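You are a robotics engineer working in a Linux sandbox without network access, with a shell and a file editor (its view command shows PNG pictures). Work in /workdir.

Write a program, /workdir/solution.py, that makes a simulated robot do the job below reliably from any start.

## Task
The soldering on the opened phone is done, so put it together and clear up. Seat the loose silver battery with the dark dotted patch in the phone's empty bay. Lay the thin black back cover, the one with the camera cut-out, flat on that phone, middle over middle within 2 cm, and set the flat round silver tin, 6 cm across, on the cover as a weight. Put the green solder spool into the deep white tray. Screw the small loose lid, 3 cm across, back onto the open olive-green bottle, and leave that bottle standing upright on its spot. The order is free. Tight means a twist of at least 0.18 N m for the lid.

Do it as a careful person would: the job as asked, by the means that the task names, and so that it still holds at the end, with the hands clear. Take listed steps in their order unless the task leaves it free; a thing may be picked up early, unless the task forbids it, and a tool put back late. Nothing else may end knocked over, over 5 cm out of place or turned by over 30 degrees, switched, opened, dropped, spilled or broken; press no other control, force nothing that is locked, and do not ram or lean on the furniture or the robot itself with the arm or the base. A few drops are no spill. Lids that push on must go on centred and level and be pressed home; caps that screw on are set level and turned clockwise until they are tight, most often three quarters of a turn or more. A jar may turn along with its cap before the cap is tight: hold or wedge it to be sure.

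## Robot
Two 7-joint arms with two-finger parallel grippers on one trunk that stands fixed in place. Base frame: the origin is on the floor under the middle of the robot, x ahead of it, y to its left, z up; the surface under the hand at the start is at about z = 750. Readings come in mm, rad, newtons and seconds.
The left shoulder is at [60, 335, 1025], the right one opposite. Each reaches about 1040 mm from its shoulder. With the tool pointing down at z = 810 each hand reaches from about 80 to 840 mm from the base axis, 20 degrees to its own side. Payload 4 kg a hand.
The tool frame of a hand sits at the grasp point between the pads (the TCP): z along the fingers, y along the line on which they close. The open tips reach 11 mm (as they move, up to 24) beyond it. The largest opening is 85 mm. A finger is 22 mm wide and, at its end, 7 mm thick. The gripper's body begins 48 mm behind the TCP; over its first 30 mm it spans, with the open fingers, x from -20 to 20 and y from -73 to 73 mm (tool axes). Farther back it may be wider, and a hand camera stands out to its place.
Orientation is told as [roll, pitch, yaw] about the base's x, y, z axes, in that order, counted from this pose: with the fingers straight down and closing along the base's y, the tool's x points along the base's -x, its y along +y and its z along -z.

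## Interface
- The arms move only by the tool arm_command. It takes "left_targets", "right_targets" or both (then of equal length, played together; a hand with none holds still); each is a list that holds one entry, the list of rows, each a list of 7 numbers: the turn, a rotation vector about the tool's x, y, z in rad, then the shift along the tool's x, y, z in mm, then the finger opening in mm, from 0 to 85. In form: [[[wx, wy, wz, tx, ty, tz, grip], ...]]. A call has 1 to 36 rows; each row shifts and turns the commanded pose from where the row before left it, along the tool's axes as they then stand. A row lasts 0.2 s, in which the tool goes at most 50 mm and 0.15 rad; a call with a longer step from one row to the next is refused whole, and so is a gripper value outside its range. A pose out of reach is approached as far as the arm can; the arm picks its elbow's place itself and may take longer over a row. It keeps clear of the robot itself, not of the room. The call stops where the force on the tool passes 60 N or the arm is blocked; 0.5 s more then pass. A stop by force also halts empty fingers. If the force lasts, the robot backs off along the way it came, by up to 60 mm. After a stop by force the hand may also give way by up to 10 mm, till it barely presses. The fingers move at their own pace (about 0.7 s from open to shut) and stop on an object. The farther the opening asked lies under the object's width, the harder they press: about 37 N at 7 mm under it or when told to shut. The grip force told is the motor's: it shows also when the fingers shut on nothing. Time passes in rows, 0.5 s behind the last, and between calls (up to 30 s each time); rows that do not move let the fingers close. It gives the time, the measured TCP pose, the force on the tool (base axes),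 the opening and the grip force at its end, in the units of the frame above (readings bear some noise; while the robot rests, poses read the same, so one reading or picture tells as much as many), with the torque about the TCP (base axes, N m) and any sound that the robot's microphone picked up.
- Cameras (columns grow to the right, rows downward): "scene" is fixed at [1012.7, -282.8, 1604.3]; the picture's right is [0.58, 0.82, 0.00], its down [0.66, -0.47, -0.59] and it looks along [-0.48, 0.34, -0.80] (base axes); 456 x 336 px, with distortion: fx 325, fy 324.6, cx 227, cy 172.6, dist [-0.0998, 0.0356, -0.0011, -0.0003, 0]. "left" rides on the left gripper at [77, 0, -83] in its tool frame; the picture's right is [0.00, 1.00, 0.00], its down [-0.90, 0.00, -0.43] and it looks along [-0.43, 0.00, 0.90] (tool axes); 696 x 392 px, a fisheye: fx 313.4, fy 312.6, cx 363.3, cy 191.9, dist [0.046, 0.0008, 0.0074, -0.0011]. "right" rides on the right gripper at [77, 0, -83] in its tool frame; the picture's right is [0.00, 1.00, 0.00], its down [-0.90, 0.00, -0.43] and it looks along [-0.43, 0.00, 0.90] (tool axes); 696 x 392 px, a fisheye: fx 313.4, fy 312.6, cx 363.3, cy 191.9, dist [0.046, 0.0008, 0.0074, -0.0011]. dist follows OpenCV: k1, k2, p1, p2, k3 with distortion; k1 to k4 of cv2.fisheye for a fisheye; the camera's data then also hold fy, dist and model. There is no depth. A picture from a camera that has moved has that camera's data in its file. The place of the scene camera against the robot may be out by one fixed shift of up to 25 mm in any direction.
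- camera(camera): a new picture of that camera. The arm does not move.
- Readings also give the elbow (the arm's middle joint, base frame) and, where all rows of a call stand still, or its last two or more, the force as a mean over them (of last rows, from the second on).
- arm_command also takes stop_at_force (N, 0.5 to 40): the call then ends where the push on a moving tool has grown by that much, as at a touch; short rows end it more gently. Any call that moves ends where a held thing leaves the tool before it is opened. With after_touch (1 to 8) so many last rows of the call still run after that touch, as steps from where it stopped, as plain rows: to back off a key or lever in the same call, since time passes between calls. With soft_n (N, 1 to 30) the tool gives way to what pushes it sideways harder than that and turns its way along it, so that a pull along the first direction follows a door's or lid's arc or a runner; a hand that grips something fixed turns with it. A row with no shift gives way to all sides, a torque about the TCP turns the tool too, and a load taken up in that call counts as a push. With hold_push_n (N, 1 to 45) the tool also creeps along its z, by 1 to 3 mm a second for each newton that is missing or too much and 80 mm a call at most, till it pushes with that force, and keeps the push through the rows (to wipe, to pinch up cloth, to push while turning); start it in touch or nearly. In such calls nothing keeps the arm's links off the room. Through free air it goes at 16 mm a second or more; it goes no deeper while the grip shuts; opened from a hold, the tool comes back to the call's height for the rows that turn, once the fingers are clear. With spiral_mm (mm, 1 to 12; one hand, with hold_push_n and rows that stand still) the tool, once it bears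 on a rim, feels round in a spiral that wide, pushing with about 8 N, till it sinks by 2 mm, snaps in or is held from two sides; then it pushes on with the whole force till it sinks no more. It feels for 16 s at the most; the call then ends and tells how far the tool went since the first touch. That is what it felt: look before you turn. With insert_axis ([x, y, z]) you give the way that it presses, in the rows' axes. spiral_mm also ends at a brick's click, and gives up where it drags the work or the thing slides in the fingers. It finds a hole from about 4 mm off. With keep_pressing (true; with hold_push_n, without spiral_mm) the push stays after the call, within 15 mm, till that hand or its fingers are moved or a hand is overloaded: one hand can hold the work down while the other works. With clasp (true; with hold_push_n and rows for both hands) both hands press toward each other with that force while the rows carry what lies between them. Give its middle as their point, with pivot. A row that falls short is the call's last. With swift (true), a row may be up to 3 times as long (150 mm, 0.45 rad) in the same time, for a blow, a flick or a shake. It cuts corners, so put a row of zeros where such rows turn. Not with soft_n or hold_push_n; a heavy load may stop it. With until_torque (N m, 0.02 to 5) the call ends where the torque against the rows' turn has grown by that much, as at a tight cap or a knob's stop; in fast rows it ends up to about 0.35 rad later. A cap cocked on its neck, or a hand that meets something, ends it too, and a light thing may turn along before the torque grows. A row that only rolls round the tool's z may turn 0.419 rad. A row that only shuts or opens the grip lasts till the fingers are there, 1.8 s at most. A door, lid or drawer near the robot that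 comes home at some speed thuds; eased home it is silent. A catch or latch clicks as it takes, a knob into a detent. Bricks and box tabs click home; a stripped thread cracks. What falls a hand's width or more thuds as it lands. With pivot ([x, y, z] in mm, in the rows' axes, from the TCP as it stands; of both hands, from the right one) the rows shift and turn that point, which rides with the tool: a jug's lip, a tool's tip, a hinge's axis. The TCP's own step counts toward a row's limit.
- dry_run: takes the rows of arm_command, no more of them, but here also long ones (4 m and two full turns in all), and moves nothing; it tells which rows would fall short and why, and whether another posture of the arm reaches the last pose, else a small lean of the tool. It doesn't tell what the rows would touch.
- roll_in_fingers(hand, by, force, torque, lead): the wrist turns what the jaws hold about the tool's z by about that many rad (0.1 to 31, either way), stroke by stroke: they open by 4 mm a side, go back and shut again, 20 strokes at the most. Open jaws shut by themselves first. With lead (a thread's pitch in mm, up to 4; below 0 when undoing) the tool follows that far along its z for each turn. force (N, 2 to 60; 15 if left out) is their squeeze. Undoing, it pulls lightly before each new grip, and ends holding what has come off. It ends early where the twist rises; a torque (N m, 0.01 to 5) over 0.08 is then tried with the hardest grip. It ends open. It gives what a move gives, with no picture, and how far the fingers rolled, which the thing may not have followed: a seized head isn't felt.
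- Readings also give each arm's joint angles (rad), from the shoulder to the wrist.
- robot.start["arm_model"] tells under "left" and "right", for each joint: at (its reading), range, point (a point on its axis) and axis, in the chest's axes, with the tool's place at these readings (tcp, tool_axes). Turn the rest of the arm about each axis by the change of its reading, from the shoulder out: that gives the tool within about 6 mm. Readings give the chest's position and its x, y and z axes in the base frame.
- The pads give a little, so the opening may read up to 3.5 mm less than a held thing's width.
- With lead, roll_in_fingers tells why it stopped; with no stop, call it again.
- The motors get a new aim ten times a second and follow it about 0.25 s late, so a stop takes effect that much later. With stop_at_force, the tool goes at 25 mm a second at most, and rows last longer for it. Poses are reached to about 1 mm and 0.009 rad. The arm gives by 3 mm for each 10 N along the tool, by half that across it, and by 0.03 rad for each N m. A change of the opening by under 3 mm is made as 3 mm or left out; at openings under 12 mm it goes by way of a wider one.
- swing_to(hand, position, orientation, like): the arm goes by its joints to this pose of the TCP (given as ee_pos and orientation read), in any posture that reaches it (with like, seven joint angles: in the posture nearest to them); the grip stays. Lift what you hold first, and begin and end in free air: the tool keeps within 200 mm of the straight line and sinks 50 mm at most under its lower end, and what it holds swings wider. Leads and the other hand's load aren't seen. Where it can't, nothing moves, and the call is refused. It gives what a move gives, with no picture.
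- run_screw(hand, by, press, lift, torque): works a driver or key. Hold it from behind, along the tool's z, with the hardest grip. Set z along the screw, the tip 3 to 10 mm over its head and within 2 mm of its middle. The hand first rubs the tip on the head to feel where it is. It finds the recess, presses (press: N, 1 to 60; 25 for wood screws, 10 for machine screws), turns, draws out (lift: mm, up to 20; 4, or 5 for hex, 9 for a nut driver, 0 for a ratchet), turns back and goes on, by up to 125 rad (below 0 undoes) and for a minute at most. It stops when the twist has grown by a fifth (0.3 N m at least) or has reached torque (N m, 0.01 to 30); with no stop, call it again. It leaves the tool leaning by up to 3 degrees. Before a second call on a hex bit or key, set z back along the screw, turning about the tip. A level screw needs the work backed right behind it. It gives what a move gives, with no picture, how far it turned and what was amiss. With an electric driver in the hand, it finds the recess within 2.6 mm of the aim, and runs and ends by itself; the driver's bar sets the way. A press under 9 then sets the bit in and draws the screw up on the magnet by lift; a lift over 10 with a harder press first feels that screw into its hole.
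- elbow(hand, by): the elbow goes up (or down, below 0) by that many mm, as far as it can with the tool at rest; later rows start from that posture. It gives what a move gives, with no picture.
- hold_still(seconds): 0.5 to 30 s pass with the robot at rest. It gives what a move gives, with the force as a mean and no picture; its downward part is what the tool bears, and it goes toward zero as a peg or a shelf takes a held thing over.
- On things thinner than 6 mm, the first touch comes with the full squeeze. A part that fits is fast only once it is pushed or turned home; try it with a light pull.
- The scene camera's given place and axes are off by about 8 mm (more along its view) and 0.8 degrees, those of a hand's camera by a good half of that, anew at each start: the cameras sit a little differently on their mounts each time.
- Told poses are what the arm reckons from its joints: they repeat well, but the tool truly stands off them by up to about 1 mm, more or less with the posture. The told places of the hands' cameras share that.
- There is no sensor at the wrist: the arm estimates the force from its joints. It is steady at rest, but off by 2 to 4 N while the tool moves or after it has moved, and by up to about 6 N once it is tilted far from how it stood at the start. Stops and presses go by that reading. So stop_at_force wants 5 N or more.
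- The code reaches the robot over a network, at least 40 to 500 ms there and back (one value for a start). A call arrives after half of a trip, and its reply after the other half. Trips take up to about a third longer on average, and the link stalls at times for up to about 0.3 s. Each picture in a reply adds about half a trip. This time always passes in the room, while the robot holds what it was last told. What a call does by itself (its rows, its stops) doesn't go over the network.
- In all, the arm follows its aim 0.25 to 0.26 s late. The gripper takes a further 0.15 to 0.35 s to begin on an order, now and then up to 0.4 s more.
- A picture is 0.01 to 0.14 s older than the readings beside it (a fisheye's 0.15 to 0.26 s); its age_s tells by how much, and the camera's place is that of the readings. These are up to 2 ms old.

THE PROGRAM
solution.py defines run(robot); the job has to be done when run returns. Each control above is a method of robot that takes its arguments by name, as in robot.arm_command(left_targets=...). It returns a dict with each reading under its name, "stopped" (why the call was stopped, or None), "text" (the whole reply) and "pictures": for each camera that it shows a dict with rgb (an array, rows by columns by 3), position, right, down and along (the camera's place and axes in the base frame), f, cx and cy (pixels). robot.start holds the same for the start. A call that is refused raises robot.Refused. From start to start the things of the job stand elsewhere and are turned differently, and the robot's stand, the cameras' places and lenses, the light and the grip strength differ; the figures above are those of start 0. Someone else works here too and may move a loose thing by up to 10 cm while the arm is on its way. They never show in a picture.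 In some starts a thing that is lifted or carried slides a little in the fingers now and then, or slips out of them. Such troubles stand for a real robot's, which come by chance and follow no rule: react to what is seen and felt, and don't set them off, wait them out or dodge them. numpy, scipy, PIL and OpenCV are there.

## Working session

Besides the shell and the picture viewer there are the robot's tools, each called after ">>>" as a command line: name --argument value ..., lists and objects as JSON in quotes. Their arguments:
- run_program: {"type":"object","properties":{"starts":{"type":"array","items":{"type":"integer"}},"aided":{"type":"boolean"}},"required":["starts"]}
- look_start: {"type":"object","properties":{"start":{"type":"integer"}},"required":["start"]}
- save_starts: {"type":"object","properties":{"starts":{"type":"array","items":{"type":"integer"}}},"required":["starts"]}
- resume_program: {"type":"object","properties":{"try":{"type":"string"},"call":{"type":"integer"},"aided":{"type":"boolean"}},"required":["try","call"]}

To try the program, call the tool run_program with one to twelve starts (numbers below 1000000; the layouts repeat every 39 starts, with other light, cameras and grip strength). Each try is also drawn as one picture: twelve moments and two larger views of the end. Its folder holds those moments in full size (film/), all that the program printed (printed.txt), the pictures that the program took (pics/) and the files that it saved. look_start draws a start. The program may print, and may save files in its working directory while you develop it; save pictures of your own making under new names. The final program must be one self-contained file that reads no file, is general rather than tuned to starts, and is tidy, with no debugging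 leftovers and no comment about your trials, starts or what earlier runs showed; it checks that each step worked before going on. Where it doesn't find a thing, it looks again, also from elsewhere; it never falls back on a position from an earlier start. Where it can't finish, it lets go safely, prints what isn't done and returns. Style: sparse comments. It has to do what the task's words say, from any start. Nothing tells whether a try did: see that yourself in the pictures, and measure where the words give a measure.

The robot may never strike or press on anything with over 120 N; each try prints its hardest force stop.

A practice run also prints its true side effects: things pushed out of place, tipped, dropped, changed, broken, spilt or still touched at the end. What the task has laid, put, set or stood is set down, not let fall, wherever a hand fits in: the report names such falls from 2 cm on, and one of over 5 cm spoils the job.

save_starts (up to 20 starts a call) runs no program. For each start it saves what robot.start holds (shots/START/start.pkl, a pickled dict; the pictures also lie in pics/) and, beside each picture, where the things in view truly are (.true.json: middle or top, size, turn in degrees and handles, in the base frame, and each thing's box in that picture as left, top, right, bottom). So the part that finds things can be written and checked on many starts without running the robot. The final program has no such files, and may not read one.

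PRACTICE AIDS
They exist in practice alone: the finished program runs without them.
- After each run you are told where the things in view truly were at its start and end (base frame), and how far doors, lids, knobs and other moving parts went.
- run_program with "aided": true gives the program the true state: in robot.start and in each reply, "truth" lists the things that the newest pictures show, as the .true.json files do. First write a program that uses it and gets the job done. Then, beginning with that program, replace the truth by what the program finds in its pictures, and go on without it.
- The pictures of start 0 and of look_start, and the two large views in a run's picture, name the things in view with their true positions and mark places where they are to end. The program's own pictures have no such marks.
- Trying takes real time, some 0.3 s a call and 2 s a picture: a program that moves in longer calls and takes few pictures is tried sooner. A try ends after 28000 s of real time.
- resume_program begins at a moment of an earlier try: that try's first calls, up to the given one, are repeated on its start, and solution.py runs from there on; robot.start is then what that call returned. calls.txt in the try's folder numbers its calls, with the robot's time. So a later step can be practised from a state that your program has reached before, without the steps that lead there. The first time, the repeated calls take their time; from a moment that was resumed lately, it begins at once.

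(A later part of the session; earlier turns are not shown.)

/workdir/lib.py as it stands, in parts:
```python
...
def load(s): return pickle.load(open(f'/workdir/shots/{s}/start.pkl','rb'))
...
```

>>> run_program --starts '[32,33,34,35,36,37]' --aided true

```text
start 32: the program ran to its end; ended at 475 s after 275 calls; force stops 0; side effects: scope head was changed; picture: runs/031_start32/film.png
truly, at the start (base frame, mm): phone battery middle [600.0, 230.0, 754.0], turned -90.0 degrees; phone battery bay top [424.0, -55.0, 755.0], turned -90.0 degrees; back cover middle [550.0, 53.0, 765.0], turned -85.0 degrees; opened phone middle [424.0, -37.0, 756.0], turned -90.0 degrees; alcohol pad tin middle [892.0, 199.0, 757.0], turned -66.0 degrees; solder spool middle [526.0, 205.0, 765.0], turned -89.0 degrees; white tray top [729.0, -183.0, 753.0], turned -90.0 degrees; flux bottle middle [776.0, 27.0, 791.0], turned 30.0 degrees; lamp head middle [471.0, -280.0, 1115.0], turned to -0.0 degrees (shut 0.0, open 50.0); gooseneck lamp middle [511.0, -331.0, 947.0], turned -90.0 degrees; fan rotor middle [543.0, -258.0, 782.0], turned to 0.0 degrees (shut 0.0, open 360.0); small cooling fan middle [551.0, -257.0, 770.0], turned -91.0 degrees; precision screwdriver middle [459.0, -183.0, 762.0], turned 15.0 degrees; crumpled tissue middle [554.0, -122.0, 763.0]; tweezers leg middle [478.0, -175.0, 755.0], turned to -0.0 degrees (shut 0.0, open 4.0); tweezers middle [470.0, -178.0, 755.0], turned -130.0 degrees
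truly, at the end (base frame, mm): phone battery bay top [423.0, -56.0, 755.0], turned -90.0 degrees; back cover middle [423.0, -37.0, 762.0], turned -90.0 degrees; opened phone middle [423.0, -37.0, 756.0], turned -90.0 degrees; alcohol pad tin middle [423.0, -36.0, 770.0], turned -103.0 degrees; solder spool middle [728.0, -182.0, 767.0], turned 27.0 degrees; white tray top [729.0, -183.0, 753.0], turned -90.0 degrees; flux bottle middle [776.0, 27.0, 791.0], turned 30.0 degrees; sim card holder middle [498.0, 64.0, 755.0], turned -85.0 degrees; lid middle [411.0, 102.0, 758.0], turned -90.0 degrees; phone case middle [511.0, 56.0, 758.0], turned -85.0 degrees; connector bracket middle [437.0, 192.0, 753.0], turned 25.0 degrees; holder jaw middle [615.0, 33.0, 767.0], slid to -0.0 (shut 0.0, open 35.0); connector bracket middle [433.0, 204.0, 753.0], turned -140.0 degrees; board holder middle [615.0, 74.0, 764.0], turned -90.0 degrees; silicone repair mat middle [507.0, -77.0, 753.0], turned -90.0 degrees; opening pick middle [501.0, -104.0, 753.0], turned -123.0 degrees
truly, parts that move: lamp head turns from 0 (shut) to 50 (open) degrees: -0 at the start, -0 to -0 on the way, -0 at the end; fan rotor turns from 0 (shut) to 360 (open) degrees: 0 at the start, 0 to 0 on the way, 0 at the end; tweezers leg turns from 0 (shut) to 4 (open) degrees: -0 at the start, -0 to -0 on the way, -0 at the end; secondary mouse button turns from 0 (shut) to 2 (open) degrees: -0 at the start, -0 to -0 on the way, -0 at the end; mouse wheel turns from 0 (shut) to 360 (open) degrees: -0 at the start, -0 to -0 on the way, -0 at the end; primary mouse button turns from 0 (shut) to 2 (open) degrees: -0 at the start, -0 to -0 on the way, -0 at the end; holder jaw slides from 0 (shut)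 to 35 (open) mm: -0 at the start, -0 to -0 on the way, -0 at the end; heating plate switch slides from 0 (shut) to 8 (open) mm: -0 at the start, -0 to -0 on the way, -0 at the end
stow_spool: the fingers did not get round the spool
staged drop spool 0.25 [530.0, 154.0, 773.0] -96.0 tilt 21
stow_spool: staged
staged drop spool 0.65 [605.0, -85.0, 771.0] 94.0 tilt 173
stow_spool: staged
[]
staged drop tin 0.63 [610.0, 63.0, 778.0] -109.0 tilt 16
weigh_cover: staged
staged drop tin 0.72 [521.0, 18.0, 761.0] -132.0 tilt 0
weigh_cover: staged
[]
t 474.9

start 33: the program ran to its end; ended at 866 s after 490 calls; force stops 2, the hardest at 60 N; side effects: none; picture: runs/031_start33/film.png
truly, at the start (base frame, mm): phone battery middle [600.0, 180.0, 754.0], turned -90.0 degrees; phone battery bay top [424.0, -105.0, 755.0], turned -90.0 degrees; back cover middle [550.0, 4.0, 765.0], turned -85.0 degrees; opened phone middle [424.0, -86.0, 756.0], turned -90.0 degrees; alcohol pad tin middle [732.0, 127.0, 757.0], turned 10.0 degrees; solder spool middle [482.0, 151.0, 765.0], turned -23.0 degrees; white tray top [745.0, -193.0, 753.0], turned -92.0 degrees; flux bottle middle [716.0, 44.0, 791.0], turned 4.0 degrees; lamp head middle [471.0, -330.0, 1115.0], turned to -0.0 degrees (shut 0.0, open 50.0); gooseneck lamp middle [511.0, -380.0, 947.0], turned -90.0 degrees; secondary mouse button middle [455.0, 259.0, 771.0], turned to -0.0 degrees (shut 0.0, open 2.0); computer mouse middle [425.0, 277.0, 771.0], turned -91.0 degrees; primary mouse button middle [456.0, 293.0, 771.0], turned to -0.0 degrees (shut 0.0, open 2.0); precision screwdriver middle [459.0, -233.0, 762.0], turned 15.0 degrees; mouse pad middle [505.0, 215.0, 751.0],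 turned -90.0 degrees; tweezers middle [470.0, -227.0, 755.0], turned -130.0 degrees
truly, at the end (base frame, mm): phone battery middle [498.0, 6.0, 758.0], turned -91.0 degrees; phone battery bay top [416.0, -105.0, 755.0], turned -89.0 degrees; back cover middle [585.0, 14.0, 771.0], turned -58.0 degrees; opened phone middle [416.0, -87.0, 756.0], turned -89.0 degrees; alcohol pad tin middle [732.0, 127.0, 757.0], turned 10.0 degrees; solder spool middle [742.0, -194.0, 767.0], turned 29.0 degrees; white tray top [745.0, -193.0, 753.0], turned -92.0 degrees; flux bottle middle [716.0, 44.0, 791.0], turned 4.0 degrees; connector bracket middle [437.0, 142.0, 753.0], turned 25.0 degrees; connector bracket middle [433.0, 154.0, 753.0], turned -140.0 degrees; lid middle [409.0, 49.0, 758.0], turned -94.0 degrees; phone case middle [502.0, 0.0, 758.0], turned -92.0 degrees; mouse pad middle [506.0, 215.0, 751.0], turned -90.0 degrees; board holder middle [615.0, 24.0, 764.0], turned -90.0 degrees; secondary mouse button middle [455.0, 259.0, 771.0], turned to -0.0 degrees (shut 0.0, open 2.0); mouse wheel middle [453.0, 276.0, 777.0], turned to -0.0 degrees (shut 0.0, open 360.0)
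truly, parts that move: lamp head turns from 0 (shut) to 50 (open) degrees: -0 at the start, -0 to -0 on the way, -0 at the end; secondary mouse button turns from 0 (shut) to 2 (open) degrees: -0 at the start, -0 to -0 on the way, -0 at the end; primary mouse button turns from 0 (shut) to 2 (open) degrees: -0 at the start, -0 to -0 on the way, -0 at the end; heating plate switch slides from 0 (shut) to 8 (open) mm: -0 at the start, -0 to -0 on the way, -0 at the end; mouse wheel turns from 0 (shut) to 360 (open) degrees: -0 at the start, -0 to -0 on the way, -0 at the end; holder jaw slides from 0 (shut) to 35 (open) mm: -0 at the start, -0 to -0 on the way, -0 at the end; heat dial turns from 0 (shut) to 180 (open) degrees: 0 at the start, 0 to 0 on the way, 0 at the end; speaker plate screw turns from 0 (shut) to 1080 (open) degrees: 0 at the start, 0 to 0 on the way, 0 at the end
staged drop spool 0.42 [578.0, 52.0, 778.0] -25.0 tilt 3
stow_spool: staged
staged drop spool 0.51 [613.0, -25.0, 785.0] 1.0 tilt 0
stow_spool: staged
[]
seat_battery: the left arm did not get there (stopped in row 3 (left hand): the held thing left the tool; the commanded pose is now the measured one)
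seat_battery: the left arm did not get there (stopped in row 9 (left hand): the held thing left the tool; the commanded pose is now the measured one)
seat_battery: the fingers did not get round the battery
seat_battery: the left arm did not get there (stopped in row 10 (left hand): the force on the tool passed its limit at 60 N (the readings are from after the stop); the commanded pose is now the measured one)
seat_battery: the left arm did not get there (stopped in row 8 (left hand): the force on the tool passed its limit at 60 N (the readings are from after the stop); the commanded pose is now the measured one)
seat_battery: the fingers did not get round the battery
seat_battery: the fingers did not get round the battery
seat_battery: the fingers did not get round the battery
['battery', 'cover', 'tin']
t 866.0

start 34: the program ran to its end; ended at 701 s after 323 calls; force stops 0; side effects: scope head was changed; picture: runs/031_start34/film.png
truly, at the start (base frame, mm): phone battery middle [545.0, 208.0, 754.0], turned 106.0 degrees; phone battery bay top [424.0, -55.0, 755.0], turned -90.0 degrees; back cover middle [550.0, 53.0, 765.0], turned -85.0 degrees; opened phone middle [424.0, -37.0, 756.0], turned -90.0 degrees; alcohol pad tin middle [838.0, 85.0, 757.0], turned 60.0 degrees; solder spool middle [391.0, 218.0, 765.0], turned -156.0 degrees; white tray top [791.0, -126.0, 753.0], turned 67.0 degrees; flux bottle middle [709.0, 116.0, 791.0], turned -99.0 degrees; lamp head middle [471.0, -280.0, 1115.0], turned to -0.0 degrees (shut 0.0, open 50.0); gooseneck lamp middle [511.0, -331.0, 947.0], turned -90.0 degrees; secondary mouse button middle [455.0, 309.0, 771.0], turned to -0.0 degrees (shut 0.0, open 2.0); primary mouse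 button middle [456.0, 343.0, 771.0], turned to -0.0 degrees (shut 0.0, open 2.0); precision screwdriver middle [459.0, -183.0, 762.0], turned 15.0 degrees; computer mouse middle [426.0, 326.0, 771.0], turned -91.0 degrees; opening pick middle [501.0, -104.0, 753.0], turned -123.0 degrees; tweezers middle [470.0, -178.0, 755.0], turned -130.0 degrees
truly, at the end (base frame, mm): phone battery middle [424.0, -56.0, 757.0], turned -89.0 degrees; phone battery bay top [424.0, -55.0, 755.0], turned -90.0 degrees; back cover middle [419.0, -35.0, 762.0], turned -90.0 degrees; opened phone middle [424.0, -37.0, 756.0], turned -90.0 degrees; alcohol pad tin middle [423.0, -36.0, 769.0], turned 12.0 degrees; solder spool middle [791.0, -126.0, 767.0], turned -107.0 degrees; white tray top [791.0, -126.0, 753.0], turned 67.0 degrees; flux bottle middle [709.0, 116.0, 791.0], turned -99.0 degrees; sim card holder middle [490.0, 68.0, 755.0], turned -91.0 degrees; phone case middle [501.0, 59.0, 758.0], turned -90.0 degrees; lid middle [410.0, 104.0, 758.0], turned -88.0 degrees; connector bracket middle [437.0, 192.0, 753.0], turned 25.0 degrees; holder jaw middle [615.0, 33.0, 767.0], slid to -0.0 (shut 0.0, open 35.0); board holder middle [615.0, 74.0, 764.0], turned -90.0 degrees; silicone repair mat middle [507.0, -77.0, 753.0], turned -90.0 degrees; opening pick middle [501.0, -104.0, 753.0], turned -123.0 degrees
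truly, parts that move: lamp head turns from 0 (shut) to 50 (open) degrees: -0 at the start, -0 to -0 on the way, -0 at the end; secondary mouse button turns from 0 (shut) to 2 (open) degrees: -0 at the start, -0 to -0 on the way, -0 at the end; primary mouse button turns from 0 (shut) to 2 (open) degrees: -0 at the start, -0 to -0 on the way, -0 at the end; mouse wheel turns from 0 (shut) to 360 (open) degrees: -0 at the start, -0 to -0 on the way, -0 at the end; holder jaw slides from 0 (shut) to 35 (open) mm: -0 at the start, -0 to -0 on the way, -0 at the end; heating plate switch slides from 0 (shut) to 8 (open) mm: -0 at the start, -0 to -0 on the way, -0 at the end; heat dial turns from 0 (shut) to 180 (open) degrees: 0 at the start, 0 to 0 on the way, 0 at the end; tweezers leg turns from 0 (shut) to 4 (open) degrees: -0 at the start, -0 to -0 on the way, -0 at the end
staged drop spool 0.47 [508.0, 102.0, 773.0] -121.0 tilt 15
stow_spool: staged
staged drop spool 0.76 [690.0, -64.0, 763.0] -87.0 tilt 0
stow_spool: staged
[]
seat_battery: the left arm did not get there (stopped in row 6 (left hand): the held thing left the tool; the commanded pose is now the measured one)
staged drop tin 0.45 [694.0, 2.0, 757.0] 53.0 tilt 0
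weigh_cover: staged
weigh_cover: the fingers did not get round the tin
staged drop tin 0.47 [572.0, 7.0, 769.0] 21.0 tilt 19
weigh_cover: staged
weigh_cover: the fingers did not get round the tin
weigh_cover: the left arm did not get there (stopped in row 3 (left hand): the held thing left the tool; the commanded pose is now the measured one)
[]
t 700.0

start 35: the program ran to its end; ended at 1369 s after 623 calls; force stops 0; side effects: scope head was changed; picture: runs/031_start35/film.png
truly, at the start (base frame, mm): phone battery middle [600.0, 280.0, 754.0], turned -90.0 degrees; phone battery bay top [424.0, -5.0, 755.0], turned -90.0 degrees; back cover middle [550.0, 103.0, 765.0], turned -85.0 degrees; opened phone middle [424.0, 13.0, 756.0], turned -90.0 degrees; alcohol pad tin middle [865.0, 346.0, 757.0], turned -95.0 degrees; solder spool middle [521.0, 237.0, 765.0], turned -97.0 degrees; white tray top [788.0, -65.0, 753.0], turned 70.0 degrees; flux bottle middle [712.0, 191.0, 791.0], turned -104.0 degrees; lamp head middle [471.0, -230.0, 1115.0], turned to -0.0 degrees (shut 0.0, open 50.0); precision screwdriver middle [459.0, -133.0, 762.0], turned 15.0 degrees; tweezers middle [470.0, -128.0, 755.0], turned -130.0 degrees; opening pick middle [501.0, -54.0, 753.0], turned -123.0 degrees; tweezers leg middle [478.0, -125.0, 755.0], turned to -0.0 degrees (shut 0.0, open 4.0); silicone repair mat middle [507.0, -27.0, 753.0], turned -90.0 degrees; gooseneck lamp middle [511.0, -281.0, 947.0], turned -90.0 degrees; lid middle [410.0, 150.0, 758.0], turned -90.0 degrees
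truly, at the end (base frame, mm): phone battery bay top [425.0, -5.0, 755.0], turned -90.0 degrees; back cover middle [425.0, 13.0, 762.0], turned -90.0 degrees; opened phone middle [425.0, 13.0, 756.0], turned -90.0 degrees; alcohol pad tin middle [427.0, 13.0, 770.0], turned -57.0 degrees; solder spool middle [801.0, -67.0, 767.0], turned -165.0 degrees; white tray top [799.0, -67.0, 753.0], turned 66.0 degrees; flux bottle middle [712.0, 191.0, 791.0], turned -104.0 degrees; lid middle [411.0, 148.0, 758.0], turned -9.0 degrees; sim card holder middle [498.0, 115.0, 755.0], turned -85.0 degrees; phone case middle [512.0, 106.0, 758.0], turned -85.0 degrees; opening pick middle [501.0, -54.0, 753.0], turned -123.0 degrees; silicone repair mat middle [507.0, -27.0, 753.0], turned -90.0 degrees; tweezers middle [470.0, -128.0, 755.0], turned -130.0 degrees; tweezers leg middle [478.0, -125.0, 755.0], turned to -0.0 degrees (shut 0.0, open 4.0); crumpled tissue middle [554.0, -72.0, 763.0]; precision screwdriver middle [459.0, -133.0, 762.0], turned 15.0 degrees
truly, parts that move: lamp head turns from 0 (shut) to 50 (open) degrees: -0 at the start, -0 to -0 on the way, -0 at the end; tweezers leg turns from 0 (shut) to 4 (open) degrees: -0 at the start, -0 to -0 on the way, -0 at the end; secondary mouse button turns from 0 (shut) to 2 (open) degrees: -0 at the start, -0 to -0 on the way, -0 at the end; primary mouse button turns from 0 (shut) to 2 (open) degrees: -0 at the start, -0 to -0 on the way, -0 at the end; focus knob turns from -150 (shut) to 150 (open) degrees: -0.7 at the start, -150 to -0.7 on the way, -150 at the end; mouse wheel turns from 0 (shut) to 360 (open) degrees: -0 at the start, -0 to -0 on the way, -0 at the end; holder jaw slides from 0 (shut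) to 35 (open) mm: -0 at the start, -0 to -0 on the way, -0 at the end; heating plate switch slides from 0 (shut) to 8 (open) mm: -0 at the start, -0 to -0 on the way, -0 at the end
arm was blocked (upper arm on something outside); the commanded pose is now the measured one)
turn_lid_over: the right arm did not get there (stopped in row 16 (right hand): the arm was blocked (upper arm on something outside); the commanded pose is now the measured one)
turn_lid_over: the right arm did not get there (stopped in row 16 (right hand): the arm was blocked (upper arm on something outside); the commanded pose is now the measured one)
turn_lid_over: the right arm did not get there (stopped in row 16 (right hand): the arm was blocked (upper arm on something outside); the commanded pose is now the measured one)
turn_lid_over: the right arm did not get there (stopped in row 16 (right hand): the arm was blocked (upper arm on something outside); the commanded pose is now the measured one)
turn_lid_over: the right arm did not get there (stopped in row 16 (right hand): the arm was blocked (upper arm on something outside); the commanded pose is now the measured one)
turn_lid_over: the right arm did not get there (stopped in row 16 (right hand): the arm was blocked (upper arm on something outside); the commanded pose is now the measured one)
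turn_lid_over: the right arm did not get there (stopped in row 16 (right hand): the arm was blocked (upper arm on something outside); the commanded pose is now the measured one)
turn_lid_over: the right arm did not get there (stopped in row 16 (right hand): the arm was blocked (upper arm on something outside); the commanded pose is now the measured one)
turn_lid_over: the right arm did not get there (stopped in row 16 (right hand): the arm was blocked (upper arm on something outside); the commanded pose is now the measured one)
turn_lid_over: the right arm did not get there (stopped in row 16 (right hand): the arm was blocked (upper arm on something outside); the commanded pose is now the measured one)
turn_lid_over: the right arm did not get there (stopped in row 16 (right hand): the arm was blocked (upper arm on something outside); the commanded pose is now the measured one)
staged drop spool 0.48 [578.0, 154.0, 778.0] -85.0 tilt 3
stow_spool: staged
staged drop spool 0.79 [726.0, 28.0, 763.0] -84.0 tilt 180
stow_spool: staged
stow_spool: the fingers did not get round the spool
[]
staged drop tin 0.41 [647.0, 251.0, 759.0] -117.0 tilt 0
weigh_cover: staged
weigh_cover: the left arm did not get there (stopped in row 4 (left hand): the held thing left the tool; the commanded pose is now the measured one)
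[]
t 1369.0

start 36: the program ran to its end; ended at 511 s after 257 calls; force stops 0; side effects: scope head was changed; picture: runs/031_start36/film.png
truly, at the start (base frame, mm): phone battery middle [616.0, 221.0, 754.0], turned -71.0 degrees; phone battery bay top [424.0, -55.0, 755.0], turned -90.0 degrees; back cover middle [550.0, 54.0, 765.0], turned -85.0 degrees; opened phone middle [424.0, -36.0, 756.0], turned -90.0 degrees; alcohol pad tin middle [747.0, 10.0, 757.0], turned -118.0 degrees; solder spool middle [493.0, 230.0, 765.0], turned -110.0 degrees; white tray top [729.0, -183.0, 753.0], turned -90.0 degrees; flux bottle middle [932.0, 42.0, 791.0], turned 3.0 degrees; lamp head middle [471.0, -280.0, 1115.0], turned to -0.0 degrees (shut 0.0, open 50.0); gooseneck lamp middle [511.0, -330.0, 947.0], turned -90.0 degrees; mouse wheel middle [453.0, 326.0, 777.0], turned to -0.0 degrees (shut 0.0, open 360.0); secondary mouse button middle [455.0, 309.0, 771.0], turned to -0.0 degrees (shut 0.0, open 2.0); primary mouse button middle [456.0, 343.0, 771.0], turned to -0.0 degrees (shut 0.0, open 2.0); computer mouse middle [425.0, 327.0, 771.0], turned -91.0 degrees; job sheet middle [514.0, 340.0, 752.0], its own corners [[455.0, 405.0, 750.0], [434.0, 303.0, 752.0], [572.0, 275.0, 752.0], [593.0, 377.0, 752.0]], 100% lying open; mouse pad middle [505.0, 265.0, 751.0], turned -90.0 degrees
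truly, at the end (base frame, mm): phone battery middle [422.0, -56.0, 757.0], turned -89.0 degrees; phone battery bay top [422.0, -56.0, 755.0], turned -89.0 degrees; back cover middle [416.0, -45.0, 762.0], turned -92.0 degrees; opened phone middle [422.0, -37.0, 756.0], turned -89.0 degrees; alcohol pad tin middle [422.0, -39.0, 769.0], turned -168.0 degrees; solder spool middle [730.0, -184.0, 767.0], turned -128.0 degrees; white tray top [734.0, -188.0, 753.0], turned -91.0 degrees; flux bottle middle [932.0, 42.0, 791.0], turned 3.0 degrees; lid middle [407.0, 97.0, 758.0], turned -91.0 degrees; sim card holder middle [498.0, 65.0, 755.0], turned -84.0 degrees; phone case middle [512.0, 56.0, 758.0], turned -84.0 degrees; opening pick middle [501.0, -104.0, 753.0], turned -123.0 degrees; silicone repair mat middle [507.0, -77.0, 753.0], turned -90.0 degrees; tweezers middle [470.0, -177.0, 755.0], turned -130.0 degrees; crumpled tissue middle [549.0, -117.0, 762.0]; tweezers leg middle [478.0, -175.0, 755.0], turned to -0.0 degrees (shut 0.0, open 4.0)
truly, parts that move: lamp head turns from 0 (shut) to 50 (open) degrees: -0 at the start, -0 to -0 on the way, -0 at the end; mouse wheel turns from 0 (shut) to 360 (open) degrees: -0 at the start, -0 to -0 on the way, -0 at the end; secondary mouse button turns from 0 (shut) to 2 (open) degrees: -0 at the start, -0 to -0 on the way, -0 at the end; primary mouse button turns from 0 (shut) to 2 (open) degrees: -0 at the start, -0 to -0 on the way, -0 at the end; heating plate switch slides from 0 (shut) to 8 (open) mm: -0 at the start, -0 to -0 on the way, -0 at the end; holder jaw slides from 0 (shut) to 35 (open) mm: -0 at the start, -0 to -0 on the way, -0 at the end; heat dial turns from 0 (shut) to 180 (open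) degrees: 0 at the start, 0 to 0 on the way, 0 at the end; speaker corner screw turns from 0 (shut) to 1080 (open) degrees: 0 at the start, 0 to 0 on the way, 0 at the end
staged drop spool 0.38 [551.0, 105.0, 780.0] -114.0 tilt 4
stow_spool: staged
staged drop spool 0.86 [648.0, -97.0, 780.0] -114.0 tilt 23
stow_spool: staged
stow_spool: the fingers did not get round the spool
[]
staged drop tin 0.53 [542.0, 14.0, 768.0] -151.0 tilt 14
weigh_cover: staged
staged drop tin 0.7 [470.0, 3.0, 771.0] -170.0 tilt 3
weigh_cover: staged
[]
t 510.5

start 37: the program ran to its end; ended at 1527 s after 687 calls; force stops 0; side effects: scope head was changed; picture: runs/031_start37/film.png
truly, at the start (base frame, mm): phone battery middle [571.0, 260.0, 754.0], turned 16.0 degrees; phone battery bay top [424.0, -5.0, 755.0], turned -90.0 degrees; back cover middle [550.0, 103.0, 765.0], turned -85.0 degrees; opened phone middle [424.0, 13.0, 756.0], turned -90.0 degrees; alcohol pad tin middle [782.0, 40.0, 757.0], turned 87.0 degrees; solder spool middle [475.0, 239.0, 765.0], turned 74.0 degrees; white tray top [729.0, -133.0, 753.0], turned -90.0 degrees; flux bottle middle [913.0, 22.0, 791.0], turned -127.0 degrees; lamp head middle [471.0, -230.0, 1115.0], turned to -0.0 degrees (shut 0.0, open 50.0); gooseneck lamp middle [511.0, -281.0, 947.0], turned -90.0 degrees; fan rotor middle [543.0, -208.0, 782.0], turned to 0.0 degrees (shut 0.0, open 360.0); lamp switch middle [534.0, -281.0, 800.0], slid to -0.0 (shut 0.0, open 6.0); small cooling fan middle [551.0, -207.0, 770.0], turned -91.0 degrees; precision screwdriver middle [459.0, -133.0, 762.0], turned 15.0 degrees; cap of the white glue tube middle [602.0, -178.0, 767.0], turned -150.0 degrees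; screwdriver swivel cap middle [471.0, -194.0, 760.0], turned to -7.6 degrees (shut 0.0, open 360.0)
truly, at the end (base frame, mm): phone battery bay top [424.0, -6.0, 755.0], turned -90.0 degrees; back cover middle [424.0, 13.0, 762.0], turned -90.0 degrees; opened phone middle [424.0, 13.0, 756.0], turned -90.0 degrees; alcohol pad tin middle [425.0, 13.0, 770.0], turned 127.0 degrees; solder spool middle [725.0, -129.0, 767.0], turned 23.0 degrees; white tray top [729.0, -133.0, 753.0], turned -90.0 degrees; flux bottle middle [913.0, 22.0, 791.0], turned -127.0 degrees; lid middle [410.0, 150.0, 758.0], turned -51.0 degrees; sim card holder middle [498.0, 115.0, 755.0], turned -84.0 degrees; phone case middle [512.0, 106.0, 758.0], turned -85.0 degrees; holder jaw middle [613.0, 83.0, 767.0], slid to -0.0 (shut 0.0, open 35.0); board holder middle [614.0, 124.0, 764.0], turned -91.0 degrees; silicone repair mat middle [507.0, -27.0, 753.0], turned -90.0 degrees; opening pick middle [501.0, -54.0, 753.0], turned -123.0 degrees; sim card middle [619.0, 46.0, 753.0], turned -98.0 degrees; desolder wick reel middle [641.0, 100.0, 766.0], turned -81.0 degrees
truly, parts that move: lamp head turns from 0 (shut) to 50 (open) degrees: -0 at the start, -0 to -0 on the way, -0 at the end; fan rotor turns from 0 (shut) to 360 (open) degrees: 0 at the start, 0 to 0 on the way, 0 at the end; lamp switch slides from 0 (shut) to 6 (open) mm: -0 at the start, -0 to -0 on the way, 0 at the end; screwdriver swivel cap turns from 0 (shut) to 360 (open) degrees: -7.6 at the start, -7.6 to -7.4 on the way, -7.4 at the end; tweezers leg turns from 0 (shut) to 4 (open) degrees: -0 at the start, -0 to -0 on the way, -0 at the end; mouse wheel turns from 0 (shut) to 360 (open) degrees: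 -0 at the start, -0 to -0 on the way, -0 at the end; secondary mouse button turns from 0 (shut) to 2 (open) degrees: -0 at the start, -0 to -0 on the way, -0 at the end; primary mouse button turns from 0 (shut) to 2 (open) degrees: -0 at the start, -0 to -0 on the way, -0 at the end
_over: the right arm did not get there (stopped in row 16 (right hand): the arm was blocked (upper arm on something outside); the commanded pose is now the measured one)
turn_lid_over: the right arm did not get there (stopped in row 16 (right hand): the arm was blocked (upper arm on something outside); the commanded pose is now the measured one)
turn_lid_over: the right arm did not get there (stopped in row 16 (right hand): the arm was blocked (upper arm on something outside); the commanded pose is now the measured one)
turn_lid_over: the right arm did not get there (stopped in row 16 (right hand): the arm was blocked (upper arm on something outside); the commanded pose is now the measured one)
turn_lid_over: the right arm did not get there (stopped in row 16 (right hand): the arm was blocked (upper arm on something outside); the commanded pose is now the measured one)
turn_lid_over: the right arm did not get there (stopped in row 16 (right hand): the arm was blocked (upper arm on something outside); the commanded pose is now the measured one)
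turn_lid_over: the right arm did not get there (stopped in row 16 (right hand): the arm was blocked (upper arm on something outside); the commanded pose is now the measured one)
turn_lid_over: the right arm did not get there (stopped in row 16 (right hand): the arm was blocked (upper arm on something outside); the commanded pose is now the measured one)
turn_lid_over: the right arm did not get there (stopped in row 16 (right hand): the arm was blocked (upper arm on something outside); the commanded pose is now the measured one)
turn_lid_over: the right arm did not get there (stopped in row 16 (right hand): the arm was blocked (upper arm on something outside); the commanded pose is now the measured one)
turn_lid_over: the right arm did not get there (stopped in row 16 (right hand): the arm was blocked (upper arm on something outside); the commanded pose is now the measured one)
staged drop spool 0.38 [512.0, 140.0, 774.0] 95.0 tilt 16
stow_spool: staged
staged drop spool 0.87 [611.0, -36.0, 771.0] 75.0 tilt 8
stow_spool: staged
stow_spool: no firm touch was felt
stow_spool: the left arm did not get there (stopped in row 4 (left hand): the held thing left the tool; the commanded pose is now the measured one)
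[]
staged drop tin 0.44 [627.0, 44.0, 776.0] 83.0 tilt 9
weigh_cover: staged
weigh_cover: the fingers did not get round the tin
staged drop tin 0.49 [566.0, 47.0, 771.0] 98.0 tilt 2
weigh_cover: staged
[]
t 1526.5
```

```bash
cd /workdir; awk '/===== seat_battery/{f=1} f' runs/031_start33/trace.txt | grep -v "  pic\|fly<\|draw_back" | awk '$1!="LOC" || $3==1' | awk '{k=$1" "$2; if($1=="SET" && k==p) next; p=k; print}' | cut -c1-165 | sed 's/stopped in row//; s/(left hand): the force on the tool//' | head -100; python - <<'E'
import pickle,numpy as np
for d in ('031_start35','028_start20'):
    L=pickle.load(open(f'runs/{d}/log.pkl','rb')); seen={}
    for n,k,r in L:
        for t in r.get('truth',[]):
            if 'scope' in t['name'] or 'focus' in t['name'] or 'lamp' in t['name']: seen.setdefault(t['name'],{a:b for a,b in t.items() if a!='box'})
    print(d,*seen.values(),sep='\n')
    last=None
    for i,(n,k,r) in enumerate(L[:60] if '35' in d else L):
        e=r.get('right_elbow')
        if e is not None and (last is None or np.linalg.norm(np.subtract(e,last))>25): print(i,e,r['right_ee_pos'],np.round(r['right_joint angles'],1)); last=e
E
```

```text
===== seat_battery
     LOC phone 1 0.97 [423.  -87.2] -89.8 z759.0  err [-1.  -1.2] 0.2 ztrue [752.0, 760.0] tilt 0 
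     LOC phone 1 0.97 [423.  -87.2] -89.7 z759.0  err [-1.  -1.2] 0.3 ztrue [752.0, 760.0] tilt 0 
     LOC battery 1 0.97 [598.8 179. ] -90.0 z756.0  err [-1.2 -1. ] 0.0 ztrue [752.0, 756.0] tilt 0 
148 t285 l go<pick<lay [598.6, 179.2, 800.6] F [-0.8, 0.8, 0.1] g 75.2 q    
149 t289 l touch<pick<lay [598.0, 179.2, 766.5] F [-0.6, 0.1, 2.9] g 75.2 q   14  changed by as muc  
150 t290 l go<pick<lay [599.4, 179.2, 768.8] F [0.0, -0.2, 0.2] g 75.2 q    
151 t291 l set_grip<grip<pick [599.7, 178.8, 769.8] F [1.7, 1.4, 1.9] g 64.8 q    
152 t292 l go<carry<carry [599.7, 178.3, 813.5] F [-0.5, 0.8, -0.6] g 54.8 q   3 (left hand): the held thing left the tool; the comman  
!!!!! let_go the left arm did not get there ( 3 (left hand): the held thing left the tool; the commanded pose is now the measured one)
153 t293 l set_grip<let_go<let_go [599.7, 178.4, 813.4] F [-0.7, 0.8, -0.5] g 75.2 q    
     SET battery 2 0.98 [600.  178.3] -88.1 z757.2  err [-1.  -1.7] -0.1 ztrue [752.0, 756.0] tilt 0 
     LOC phone 1 0.98 [422.6 -87.4] -89.7 z759.0  err [-1.4 -1.4] 0.3 ztrue [752.0, 760.0] tilt 0 
     LOC battery 1 0.99 [600.4 178.5] -88.1 z757.2  err [-0.6 -1.5] -0.1 ztrue [752.0, 756.0] tilt 0 
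170 t322 l go<pick<lay [600.3, 178.6, 801.4] F [-1.0, -0.6, 1.5] g 75.2 q    
171 t326 l touch<pick<lay [600.7, 178.3, 766.5] F [-0.1, 1.3, 1.7] g 75.2 q   16  changed by as muc  
172 t327 l go<pick<lay [600.7, 178.2, 769.2] F [0.4, 0.7, -1.0] g 74.8 q    
173 t329 l set_grip<grip<pick [600.5, 178.2, 770.0] F [1.6, -1.0, 1.3] g 64.8 q    
174 t330 l go<carry<carry [599.7, 178.2, 812.7] F [-0.8, 0.3, -0.7] g 64.8 q    
175 t332 l go<carry<carry [473.5, -23.4, 812.8] F [-0.3, -0.3, -0.3] g 54.8 q   9 (left hand): the held thing left the tool; the comman  
!!!!! let_go the left arm did not get there ( 9 (left hand): the held thing left the tool; the commanded pose is now the measured one)
176 t333 l set_grip<let_go<let_go [473.7, -23.8, 812.6] F [-0.3, 0.2, 0.1] g 74.8 q    
     SET battery 2 0.96 [483.2  13.3] -90.9 z766.8 [0. 4.] err [-0.8 -1.7] 0.1 ztrue [759.0, 770.0] tilt 5 
     LOC phone 1 0.92 [422.8 -87.4] -89.8 z759.0  err [-1.2 -1.4] 0.2 ztrue [752.0, 760.0] tilt 0 
     LOC battery 1 0.97 [483.2  13.3] -90.8 z766.8  err [-0.8 -1.7] 0.2 ztrue [759.0, 770.0] tilt 5 
193 t359 l go<pick<lay [484.1, 13.5, 811.5] F [-0.1, 0.4, 1.4] g 75.2 q    
194 t362 l touch<pick<lay [485.0, 13.6, 780.2] F [-0.5, 0.4, 2.5] g 75.2 q   14  changed by as muc  
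195 t363 l go<pick<lay [483.8, 12.8, 781.9] F [0.3, 1.3, 0.4] g 74.8 q    
196 t365 l set_grip<grip<pick [483.7, 12.8, 783.1] F [0.2, 0.5, 3.9] g 56.4 q    
197 t366 l set_grip<pick<lay [483.6, 13.0, 782.6] F [-0.2, 0.8, 0.6] g 75.2 q    
200 t371 l go<probe<<lambda> [535.1, 12.2, 820.0] F [-0.9, -0.3, -0.2] g 20.4 q    
201 t375 l touch<probe<<lambda> [535.6, 12.5, 789.2] F [0.5, 0.9, -1.6] g 20.4 q   15  changed by as muc  
202 t377 l go<probe<<lambda> [430.9, 14.5, 820.4] F [1.6, 0.2, 0.8] g 20.4 q    
203 t382 l touch<probe<<lambda> [430.9, 14.0, 776.4] F [0.9, 0.2, 4.2] g 20.4 q    
204 t383 l touch<probe<<lambda> [430.8, 14.2, 776.5] F [0.9, 0.8, 3.0] g 20.4 q   3  changed by as much  
205 t384 l go<touch<probe [430.5, 13.9, 780.5] F [0.7, 1.1, -0.2] g 20.4 q    
206 t385 l touch<probe<<lambda> [431.6, 14.1, 776.9] F [-0.5, 0.5, 1.2] g 20.4 q   4  changed by as much  
210 t390 l go<probe<nudge [483.5, 13.5, 820.7] F [0.4, 1.2, 1.0] g 20.4 q    
211 t394 l touch<probe<nudge [483.2, 12.4, 791.8] F [-1.4, 1.4, 5.6] g 20.4 q   15  changed by as muc  
212 t397 l go<nudge<make_room [465.5, 13.9, 791.4] F [1.4, 1.8, 10.6] g 20.8 q    
213 t398 l go<probe<nudge [459.8, 13.7, 813.2] F [1.1, 0.4, -0.6] g 20.4 q    
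214 t402 l touch<probe<nudge [463.7, 14.0, 786.9] F [-1.1, 0.0, 0.4] g 20.4 q   14  changed by as muc  
     SET battery 2 0.93 [489.2   8.3] -84.5 z764.2 [-0. 10.] err [-0.8 -1.7] 0.5 ztrue [754.0, 770.0] tilt 11 
!!!!! let_go the fingers did not get round the battery
224 t418 l set_grip<let_go<let_go [502.1, 107.7, 925.3] F [-0.4, 1.0, 0.8] g 85.2 q    
     LOC phone 1 0.96 [422.8 -87.2] -89.7 z759.0  err [-1.2 -1.2] 0.3 ztrue [752.0, 760.0] tilt 0 
     LOC battery 1 0.92 [489.    8.6] -84.8 z764.2  err [-1.  -1.4] 0.2 ztrue [754.0, 770.0] tilt 11 
232 t427 l go<pick<lay [490.0, 9.1, 809.4] F [0.2, -0.8, -0.6] g 75.2 q    
233 t430 l touch<pick<lay [489.8, 8.5, 783.9] F [0.1, 0.3, -0.4] g 75.2 q   9  changed by as much  
234 t430 l go<touch<pick [489.5, 8.4, 787.1] F [0.1, 0.6, -1.5] g 75.2 q    
235 t432 l touch<pick<lay [492.2, 8.2, 781.3] F [-1.0, -0.3, 1.2] g 75.2 q   5  changed by as much  
236 t433 l go<touch<pick [491.4, 7.8, 784.6] F [-0.1, 0.6, -1.0] g 75.2 q    
237 t434 l touch<pick<lay [491.2, 8.4, 781.2] F [1.0, 0.4, 0.3] g 75.2 q   4  changed by as much  
240 t440 l go<probe<<lambda> [540.2, 13.3, 817.7] F [-2.0, -1.3, 0.6] g 19.6 q    
241 t443 l touch<probe<<lambda> [539.7, 13.4, 791.6] F [0.1, -0.3, 1.8] g 19.6 q   11  changed by as muc  
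242 t443 l go<touch<probe [540.0, 13.8, 795.1] F [-0.7, -0.3, -1.5] g 19.6 q    
243 t445 l touch<probe<<lambda> [540.3, 12.8, 791.5] F [-0.9, 0.3, 1.1] g 19.6 q   5  changed by as much  
244 t447 l go<probe<<lambda> [437.6, 4.0, 818.0] F [0.9, 0.7, 0.2] g 19.6 q    
245 t451 l touch<probe<<lambda> [437.6, 4.2, 783.3] F [-0.9, 0.1, 1.8] g 19.6 q   16  changed by as muc  
249 t456 l go<probe<nudge [488.9, 8.6, 818.0] F [-0.3, 1.1, 0.8] g 19.6 q    
250 t460 l touch<probe<nudge [489.4, 8.7, 787.5] F [0.9, -0.8, -0.4] g 19.6 q   15  changed by as muc  
251 t463 l go<nudge<make_room [480.0, 7.2, 791.0] F [-0.2, -0.6, 3.0] g 20.0 q   10  passed its limit   
!!!!! let_go the left arm did not get there ( 10  passed its limit at 60 N (the readings are from after the stop); th
252 t464 l set_grip<let_go<let_go [479.4, 8.1, 790.7] F [-0.9, 0.3, -1.1] g 30.0 q    
     LOC phone 1 0.97 [422.6 -87.4] -89.8 z759.0  err [-1.4 -0.4] 0.2 ztrue [752.0, 760.0] tilt 0 
     LOC battery 1 0.91 [495.  12.] -84.6 z764.2  err [-1. -1.] 0.4 ztrue [754.0, 769.0] tilt 10 
263 t476 l go<pick<lay [496.2, 12.7, 808.9] F [0.2, 0.6, 0.3] g 75.2 q    
264 t478 l touch<pick<lay [497.3, 11.6, 785.4] F [-0.4, 0.0, 1.5] g 75.6 q   9  changed by as much  
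265 t479 l go<touch<pick [495.8, 12.6, 787.5] F [0.2, 0.1, -1.0] g 75.2 q    
266 t480 l touch<pick<lay [496.8, 12.2, 785.9] F [0.5, 1.8, 1.1] g 75.2 q   3  changed by as much  
269 t485 l go<probe<<lambda> [546.0, 17.3, 817.7] F [-1.4, 0.2, -0.2] g 19.6 q    
270 t488 l touch<probe<<lambda> [546.0, 17.4, 792.4] F [0.2, 0.8, 3.2] g 19.6 q   10  changed by as muc  
271 t489 l go<touch<probe [546.3, 16.6, 796.2] F [0.6, 0.7, -0.1] g 19.6 q    
272 t490 l touch<probe<<lambda> [546.4, 16.4, 792.6] F [-0.7, 0.5, 1.7] g 19.6 q   5  changed by as much  
273 t493 l go<probe<<lambda> [443.9, 6.5, 818.3] F [0.2, 0.0, -0.2] g 19.6 q    
274 t497 l touch<probe<<lambda> [443.9, 6.6, 781.0] F [-0.2, 0.4, 1.3] g 19.6 q   17  changed by as muc  
278 t502 l go<probe<nudge [494.7, 11.7, 819.0] F [0.0, 0.6, 1.3] g 19.6 q    
279 t506 l touch<probe<nudge [495.4, 11.0, 786.9] F [-0.3, -0.4, 1.4] g 19.6 q   17  changed by as muc  
280 t508 l go<nudge<make_room [488.9, 11.8, 787.5] F [-0.2, 1.0, -0.3] g 19.6 q   8  passed its limit a  
!!!!! let_go the left arm did not get there ( 8  passed its limit at 60 N (the readings are from after the stop); the
281 t509 l set_grip<let_go<let_go [489.0, 11.7, 787.3] F [0.1, 1.0, -0.4] g 29.6 q    
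     LOC phone 1 0.97 [422.8 -87.4] -89.8 z759.0  err [-1.2 -0.4] 0.2 ztrue [752.0, 760.0] tilt 0 
     LOC battery 1 0.90 [497.2   9.4] -84.6 z764.2  err [-0.8 -1.6] 0.4 ztrue [754.0, 769.0] tilt 9 
292 t522 l go<pick<lay [499.1, 9.1, 808.4] F [0.0, 0.9, 0.2] g 75.2 q    
293 t524 l touch<pick<lay [499.9, 8.2, 785.8] F [-0.1, -0.8, 2.0] g 75.2 q   9  changed by as much  
294 t525 l go<touch<pick [499.1, 8.0, 788.7] F [0.3, 0.0, -0.8] g 75.2 q    
295 t526 l touch<pick<lay [499.1, 8.1, 786.1] F [-0.3, 0.1, 0.3] g 75.2 q   4  changed by as much  
298 t530 l go<probe<<lambda> [548.3, 15.1, 817.6] F [-0.9, 0.2, 0.1] g 20.4 q    
299 t533 l touch<probe<<lambda> [548.3, 15.2, 792.9] F [-1.0, 1.3, 1.9] g 20.0 q   10  changed by as muc  
300 t534 l go<touch<probe [547.7, 15.4, 796.0] F [0.2, 0.5, -0.3] g 20.4 q    
301 t535 l touch<probe<<lambda> [548.5, 14.8, 792.8] F [-0.3, 1.0, 1.9] g 20.0 q   4  changed by as much  
302 t538 l go<probe<<lambda> [445.6, 4.2, 818.3] F [0.7, 0.4, -0.1] g 20.4 q    
303 t542 l touch<probe<<lambda> [446.4, 4.1, 783.1] F [-0.5, 0.1, 0.8] g 20.4 q   17  changed by as muc  
307 t547 l go<probe<nudge [496.7, 9.2, 818.8] F [-0.2, 0.4, 0.0] g 20.4 q    
308 t551 l touch<probe<nudge [496.7, 9.5, 784.3] F [0.6, 0.2, 1.7] g 20.4 q   16  changed by as muc  
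309 t554 l go<nudge<make_room [481.0, 7.5, 784.1] F [6.1, 1.4, 5.4] g 20.8 q    
310 t555 l go<probe<nudge [472.7, 7.0, 813.1] F [0.9, 0.7, -1.3] g 20.4 q    
311 t558 l touch<probe<nudge [477.2, 7.3, 787.4] F [0.6, -0.1, 2.5] g 20.4 q   11  changed by as muc  
     SET battery 2 0.54 [418.8 -53. ] -89.6 z758.9 [ 2. -1.] err [-78.2 -63. ] -1.6 ztrue [754.0, 762.0] tilt 2 LOW
!!!!! let_go the fingers did not get round the battery
031_start35
{'name': 'lamp head', 'centre': [471.0, -230.0, 1115.0], 'moves': 'turns', 'axis': [1.0, 0.0, 0.0], 'pivot': [483.0, -256.0, 1118.0], 'now': -0.0, 'shut_open': [0.0, 50.0]}
{'name': 'gooseneck lamp', 'centre': [511.0, -281.0, 947.0], 'size': [68.0, 74.0, 362.0], 'yaw': -90.0, 'tilt': 0, 'foot_top_z': [766.0, 1129.0]}
{'name': 'focus knob', 'centre': [612.0, -492.0, 1035.0], 'handles': [[612.0, -488.0, 1035.0]], 'moves': 'turns', 'axis': [0.0, -1.0, 0.0], 'pivot': [612.0, -507.0, 1035.0], 'now': -0.7, 'shut_open': [-150.0, 150.0]}
0 [153.0, -257.0, 1428.0] [374.5, -36.2, 1082.0] [ 0.7  0.3 -0.1  1.4  0.   1.5  2.4]
1 [176.1, -220.1, 1414.1] [374.4, 24.7, 1102.3] [ 0.8  0.4 -0.1  1.2  0.   1.6  2.3]
2 [159.9, -315.1, 1433.2] [730.4, -190.2, 1240.5] [ 0.2  0.2  0.   1.5 -0.   0.3  0. ]
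32 [350.1, -175.0, 1288.0] [619.7, -29.6, 1050.1] [ 0.5  0.9  0.1  0.4 -0.1  1.8  0.3]
33 [393.9, -498.9, 1216.7] [601.5, 80.7, 1151.4] [-0.4  1.1 -1.5  1.6 -0.1  0.2  2. ]
35 [187.0, -43.0, 1306.0] [409.4, 149.9, 894.4] [ 1.2  0.8  0.5  1.2 -0.4  1.3  0.3]
37 [159.0, -313.0, 1434.0] [729.6, -190.0, 1240.8] [ 0.2  0.2  0.   1.5 -0.   0.3  0. ]
58 [347.0, -175.0, 1289.9] [619.5, -30.1, 1050.1] [ 0.5  0.9  0.1  0.5 -0.1  1.8  0.3]
59 [395.0, -497.1, 1218.0] [602.2, 82.2, 1140.4] [-0.4  1.1 -1.5  1.6 -0.1  0.2  2. ]
028_start20
{'name': 'lamp head', 'centre': [471.0, -280.0, 1115.0], 'moves': 'turns', 'axis': [1.0, 0.0, 0.0], 'pivot': [483.0, -306.0, 1118.0], 'now': -0.0, 'shut_open': [0.0, 50.0]}
{'name': 'gooseneck lamp', 'centre': [511.0, -330.0, 947.0], 'size': [68.0, 74.0, 362.0], 'yaw': -90.0, 'tilt': 0, 'foot_top_z': [766.0, 1129.0]}
0 [190.9, -349.9, 1424.0] [433.1, -153.8, 1069.9] [-0.1  0.3 -0.8  1.5  0.2  1.4  2.5]
1 [220.1, -324.1, 1414.0] [433.0, -93.8, 1090.3] [ 0.1  0.4 -0.8  1.3  0.3  1.5  2.3]
2 [160.2, -314.9, 1433.0] [729.7, -189.9, 1239.9] [ 0.2  0.2 -0.   1.5 -0.   0.3  0. ]
209 [285.9, -147.9, 1329.1] [625.5, 161.1, 965.8] [ 0.7  0.8 -0.   1.8  0.  -0.7  0. ]
210 [351.9, -95.1, 1216.0] [647.2, 180.3, 826.0] [ 0.7  1.1 -0.   1.7  0.  -0.9  0. ]
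215 [359.9, -84.0, 1188.0] [680.8, 209.7, 811.6] [ 0.7  1.2 -0.   1.5  0.  -0.8  0. ]
236 [299.2, -142.0, 1316.1] [643.3, 175.6, 958.5] [ 0.7  0.8 -0.   1.7 -0.  -0.7  0. ]
237 [160.0, -317.9, 1432.9] [730.1, -190.8, 1240.4] [ 0.2  0.2 -0.   1.5  0.   0.3  0. ]
```

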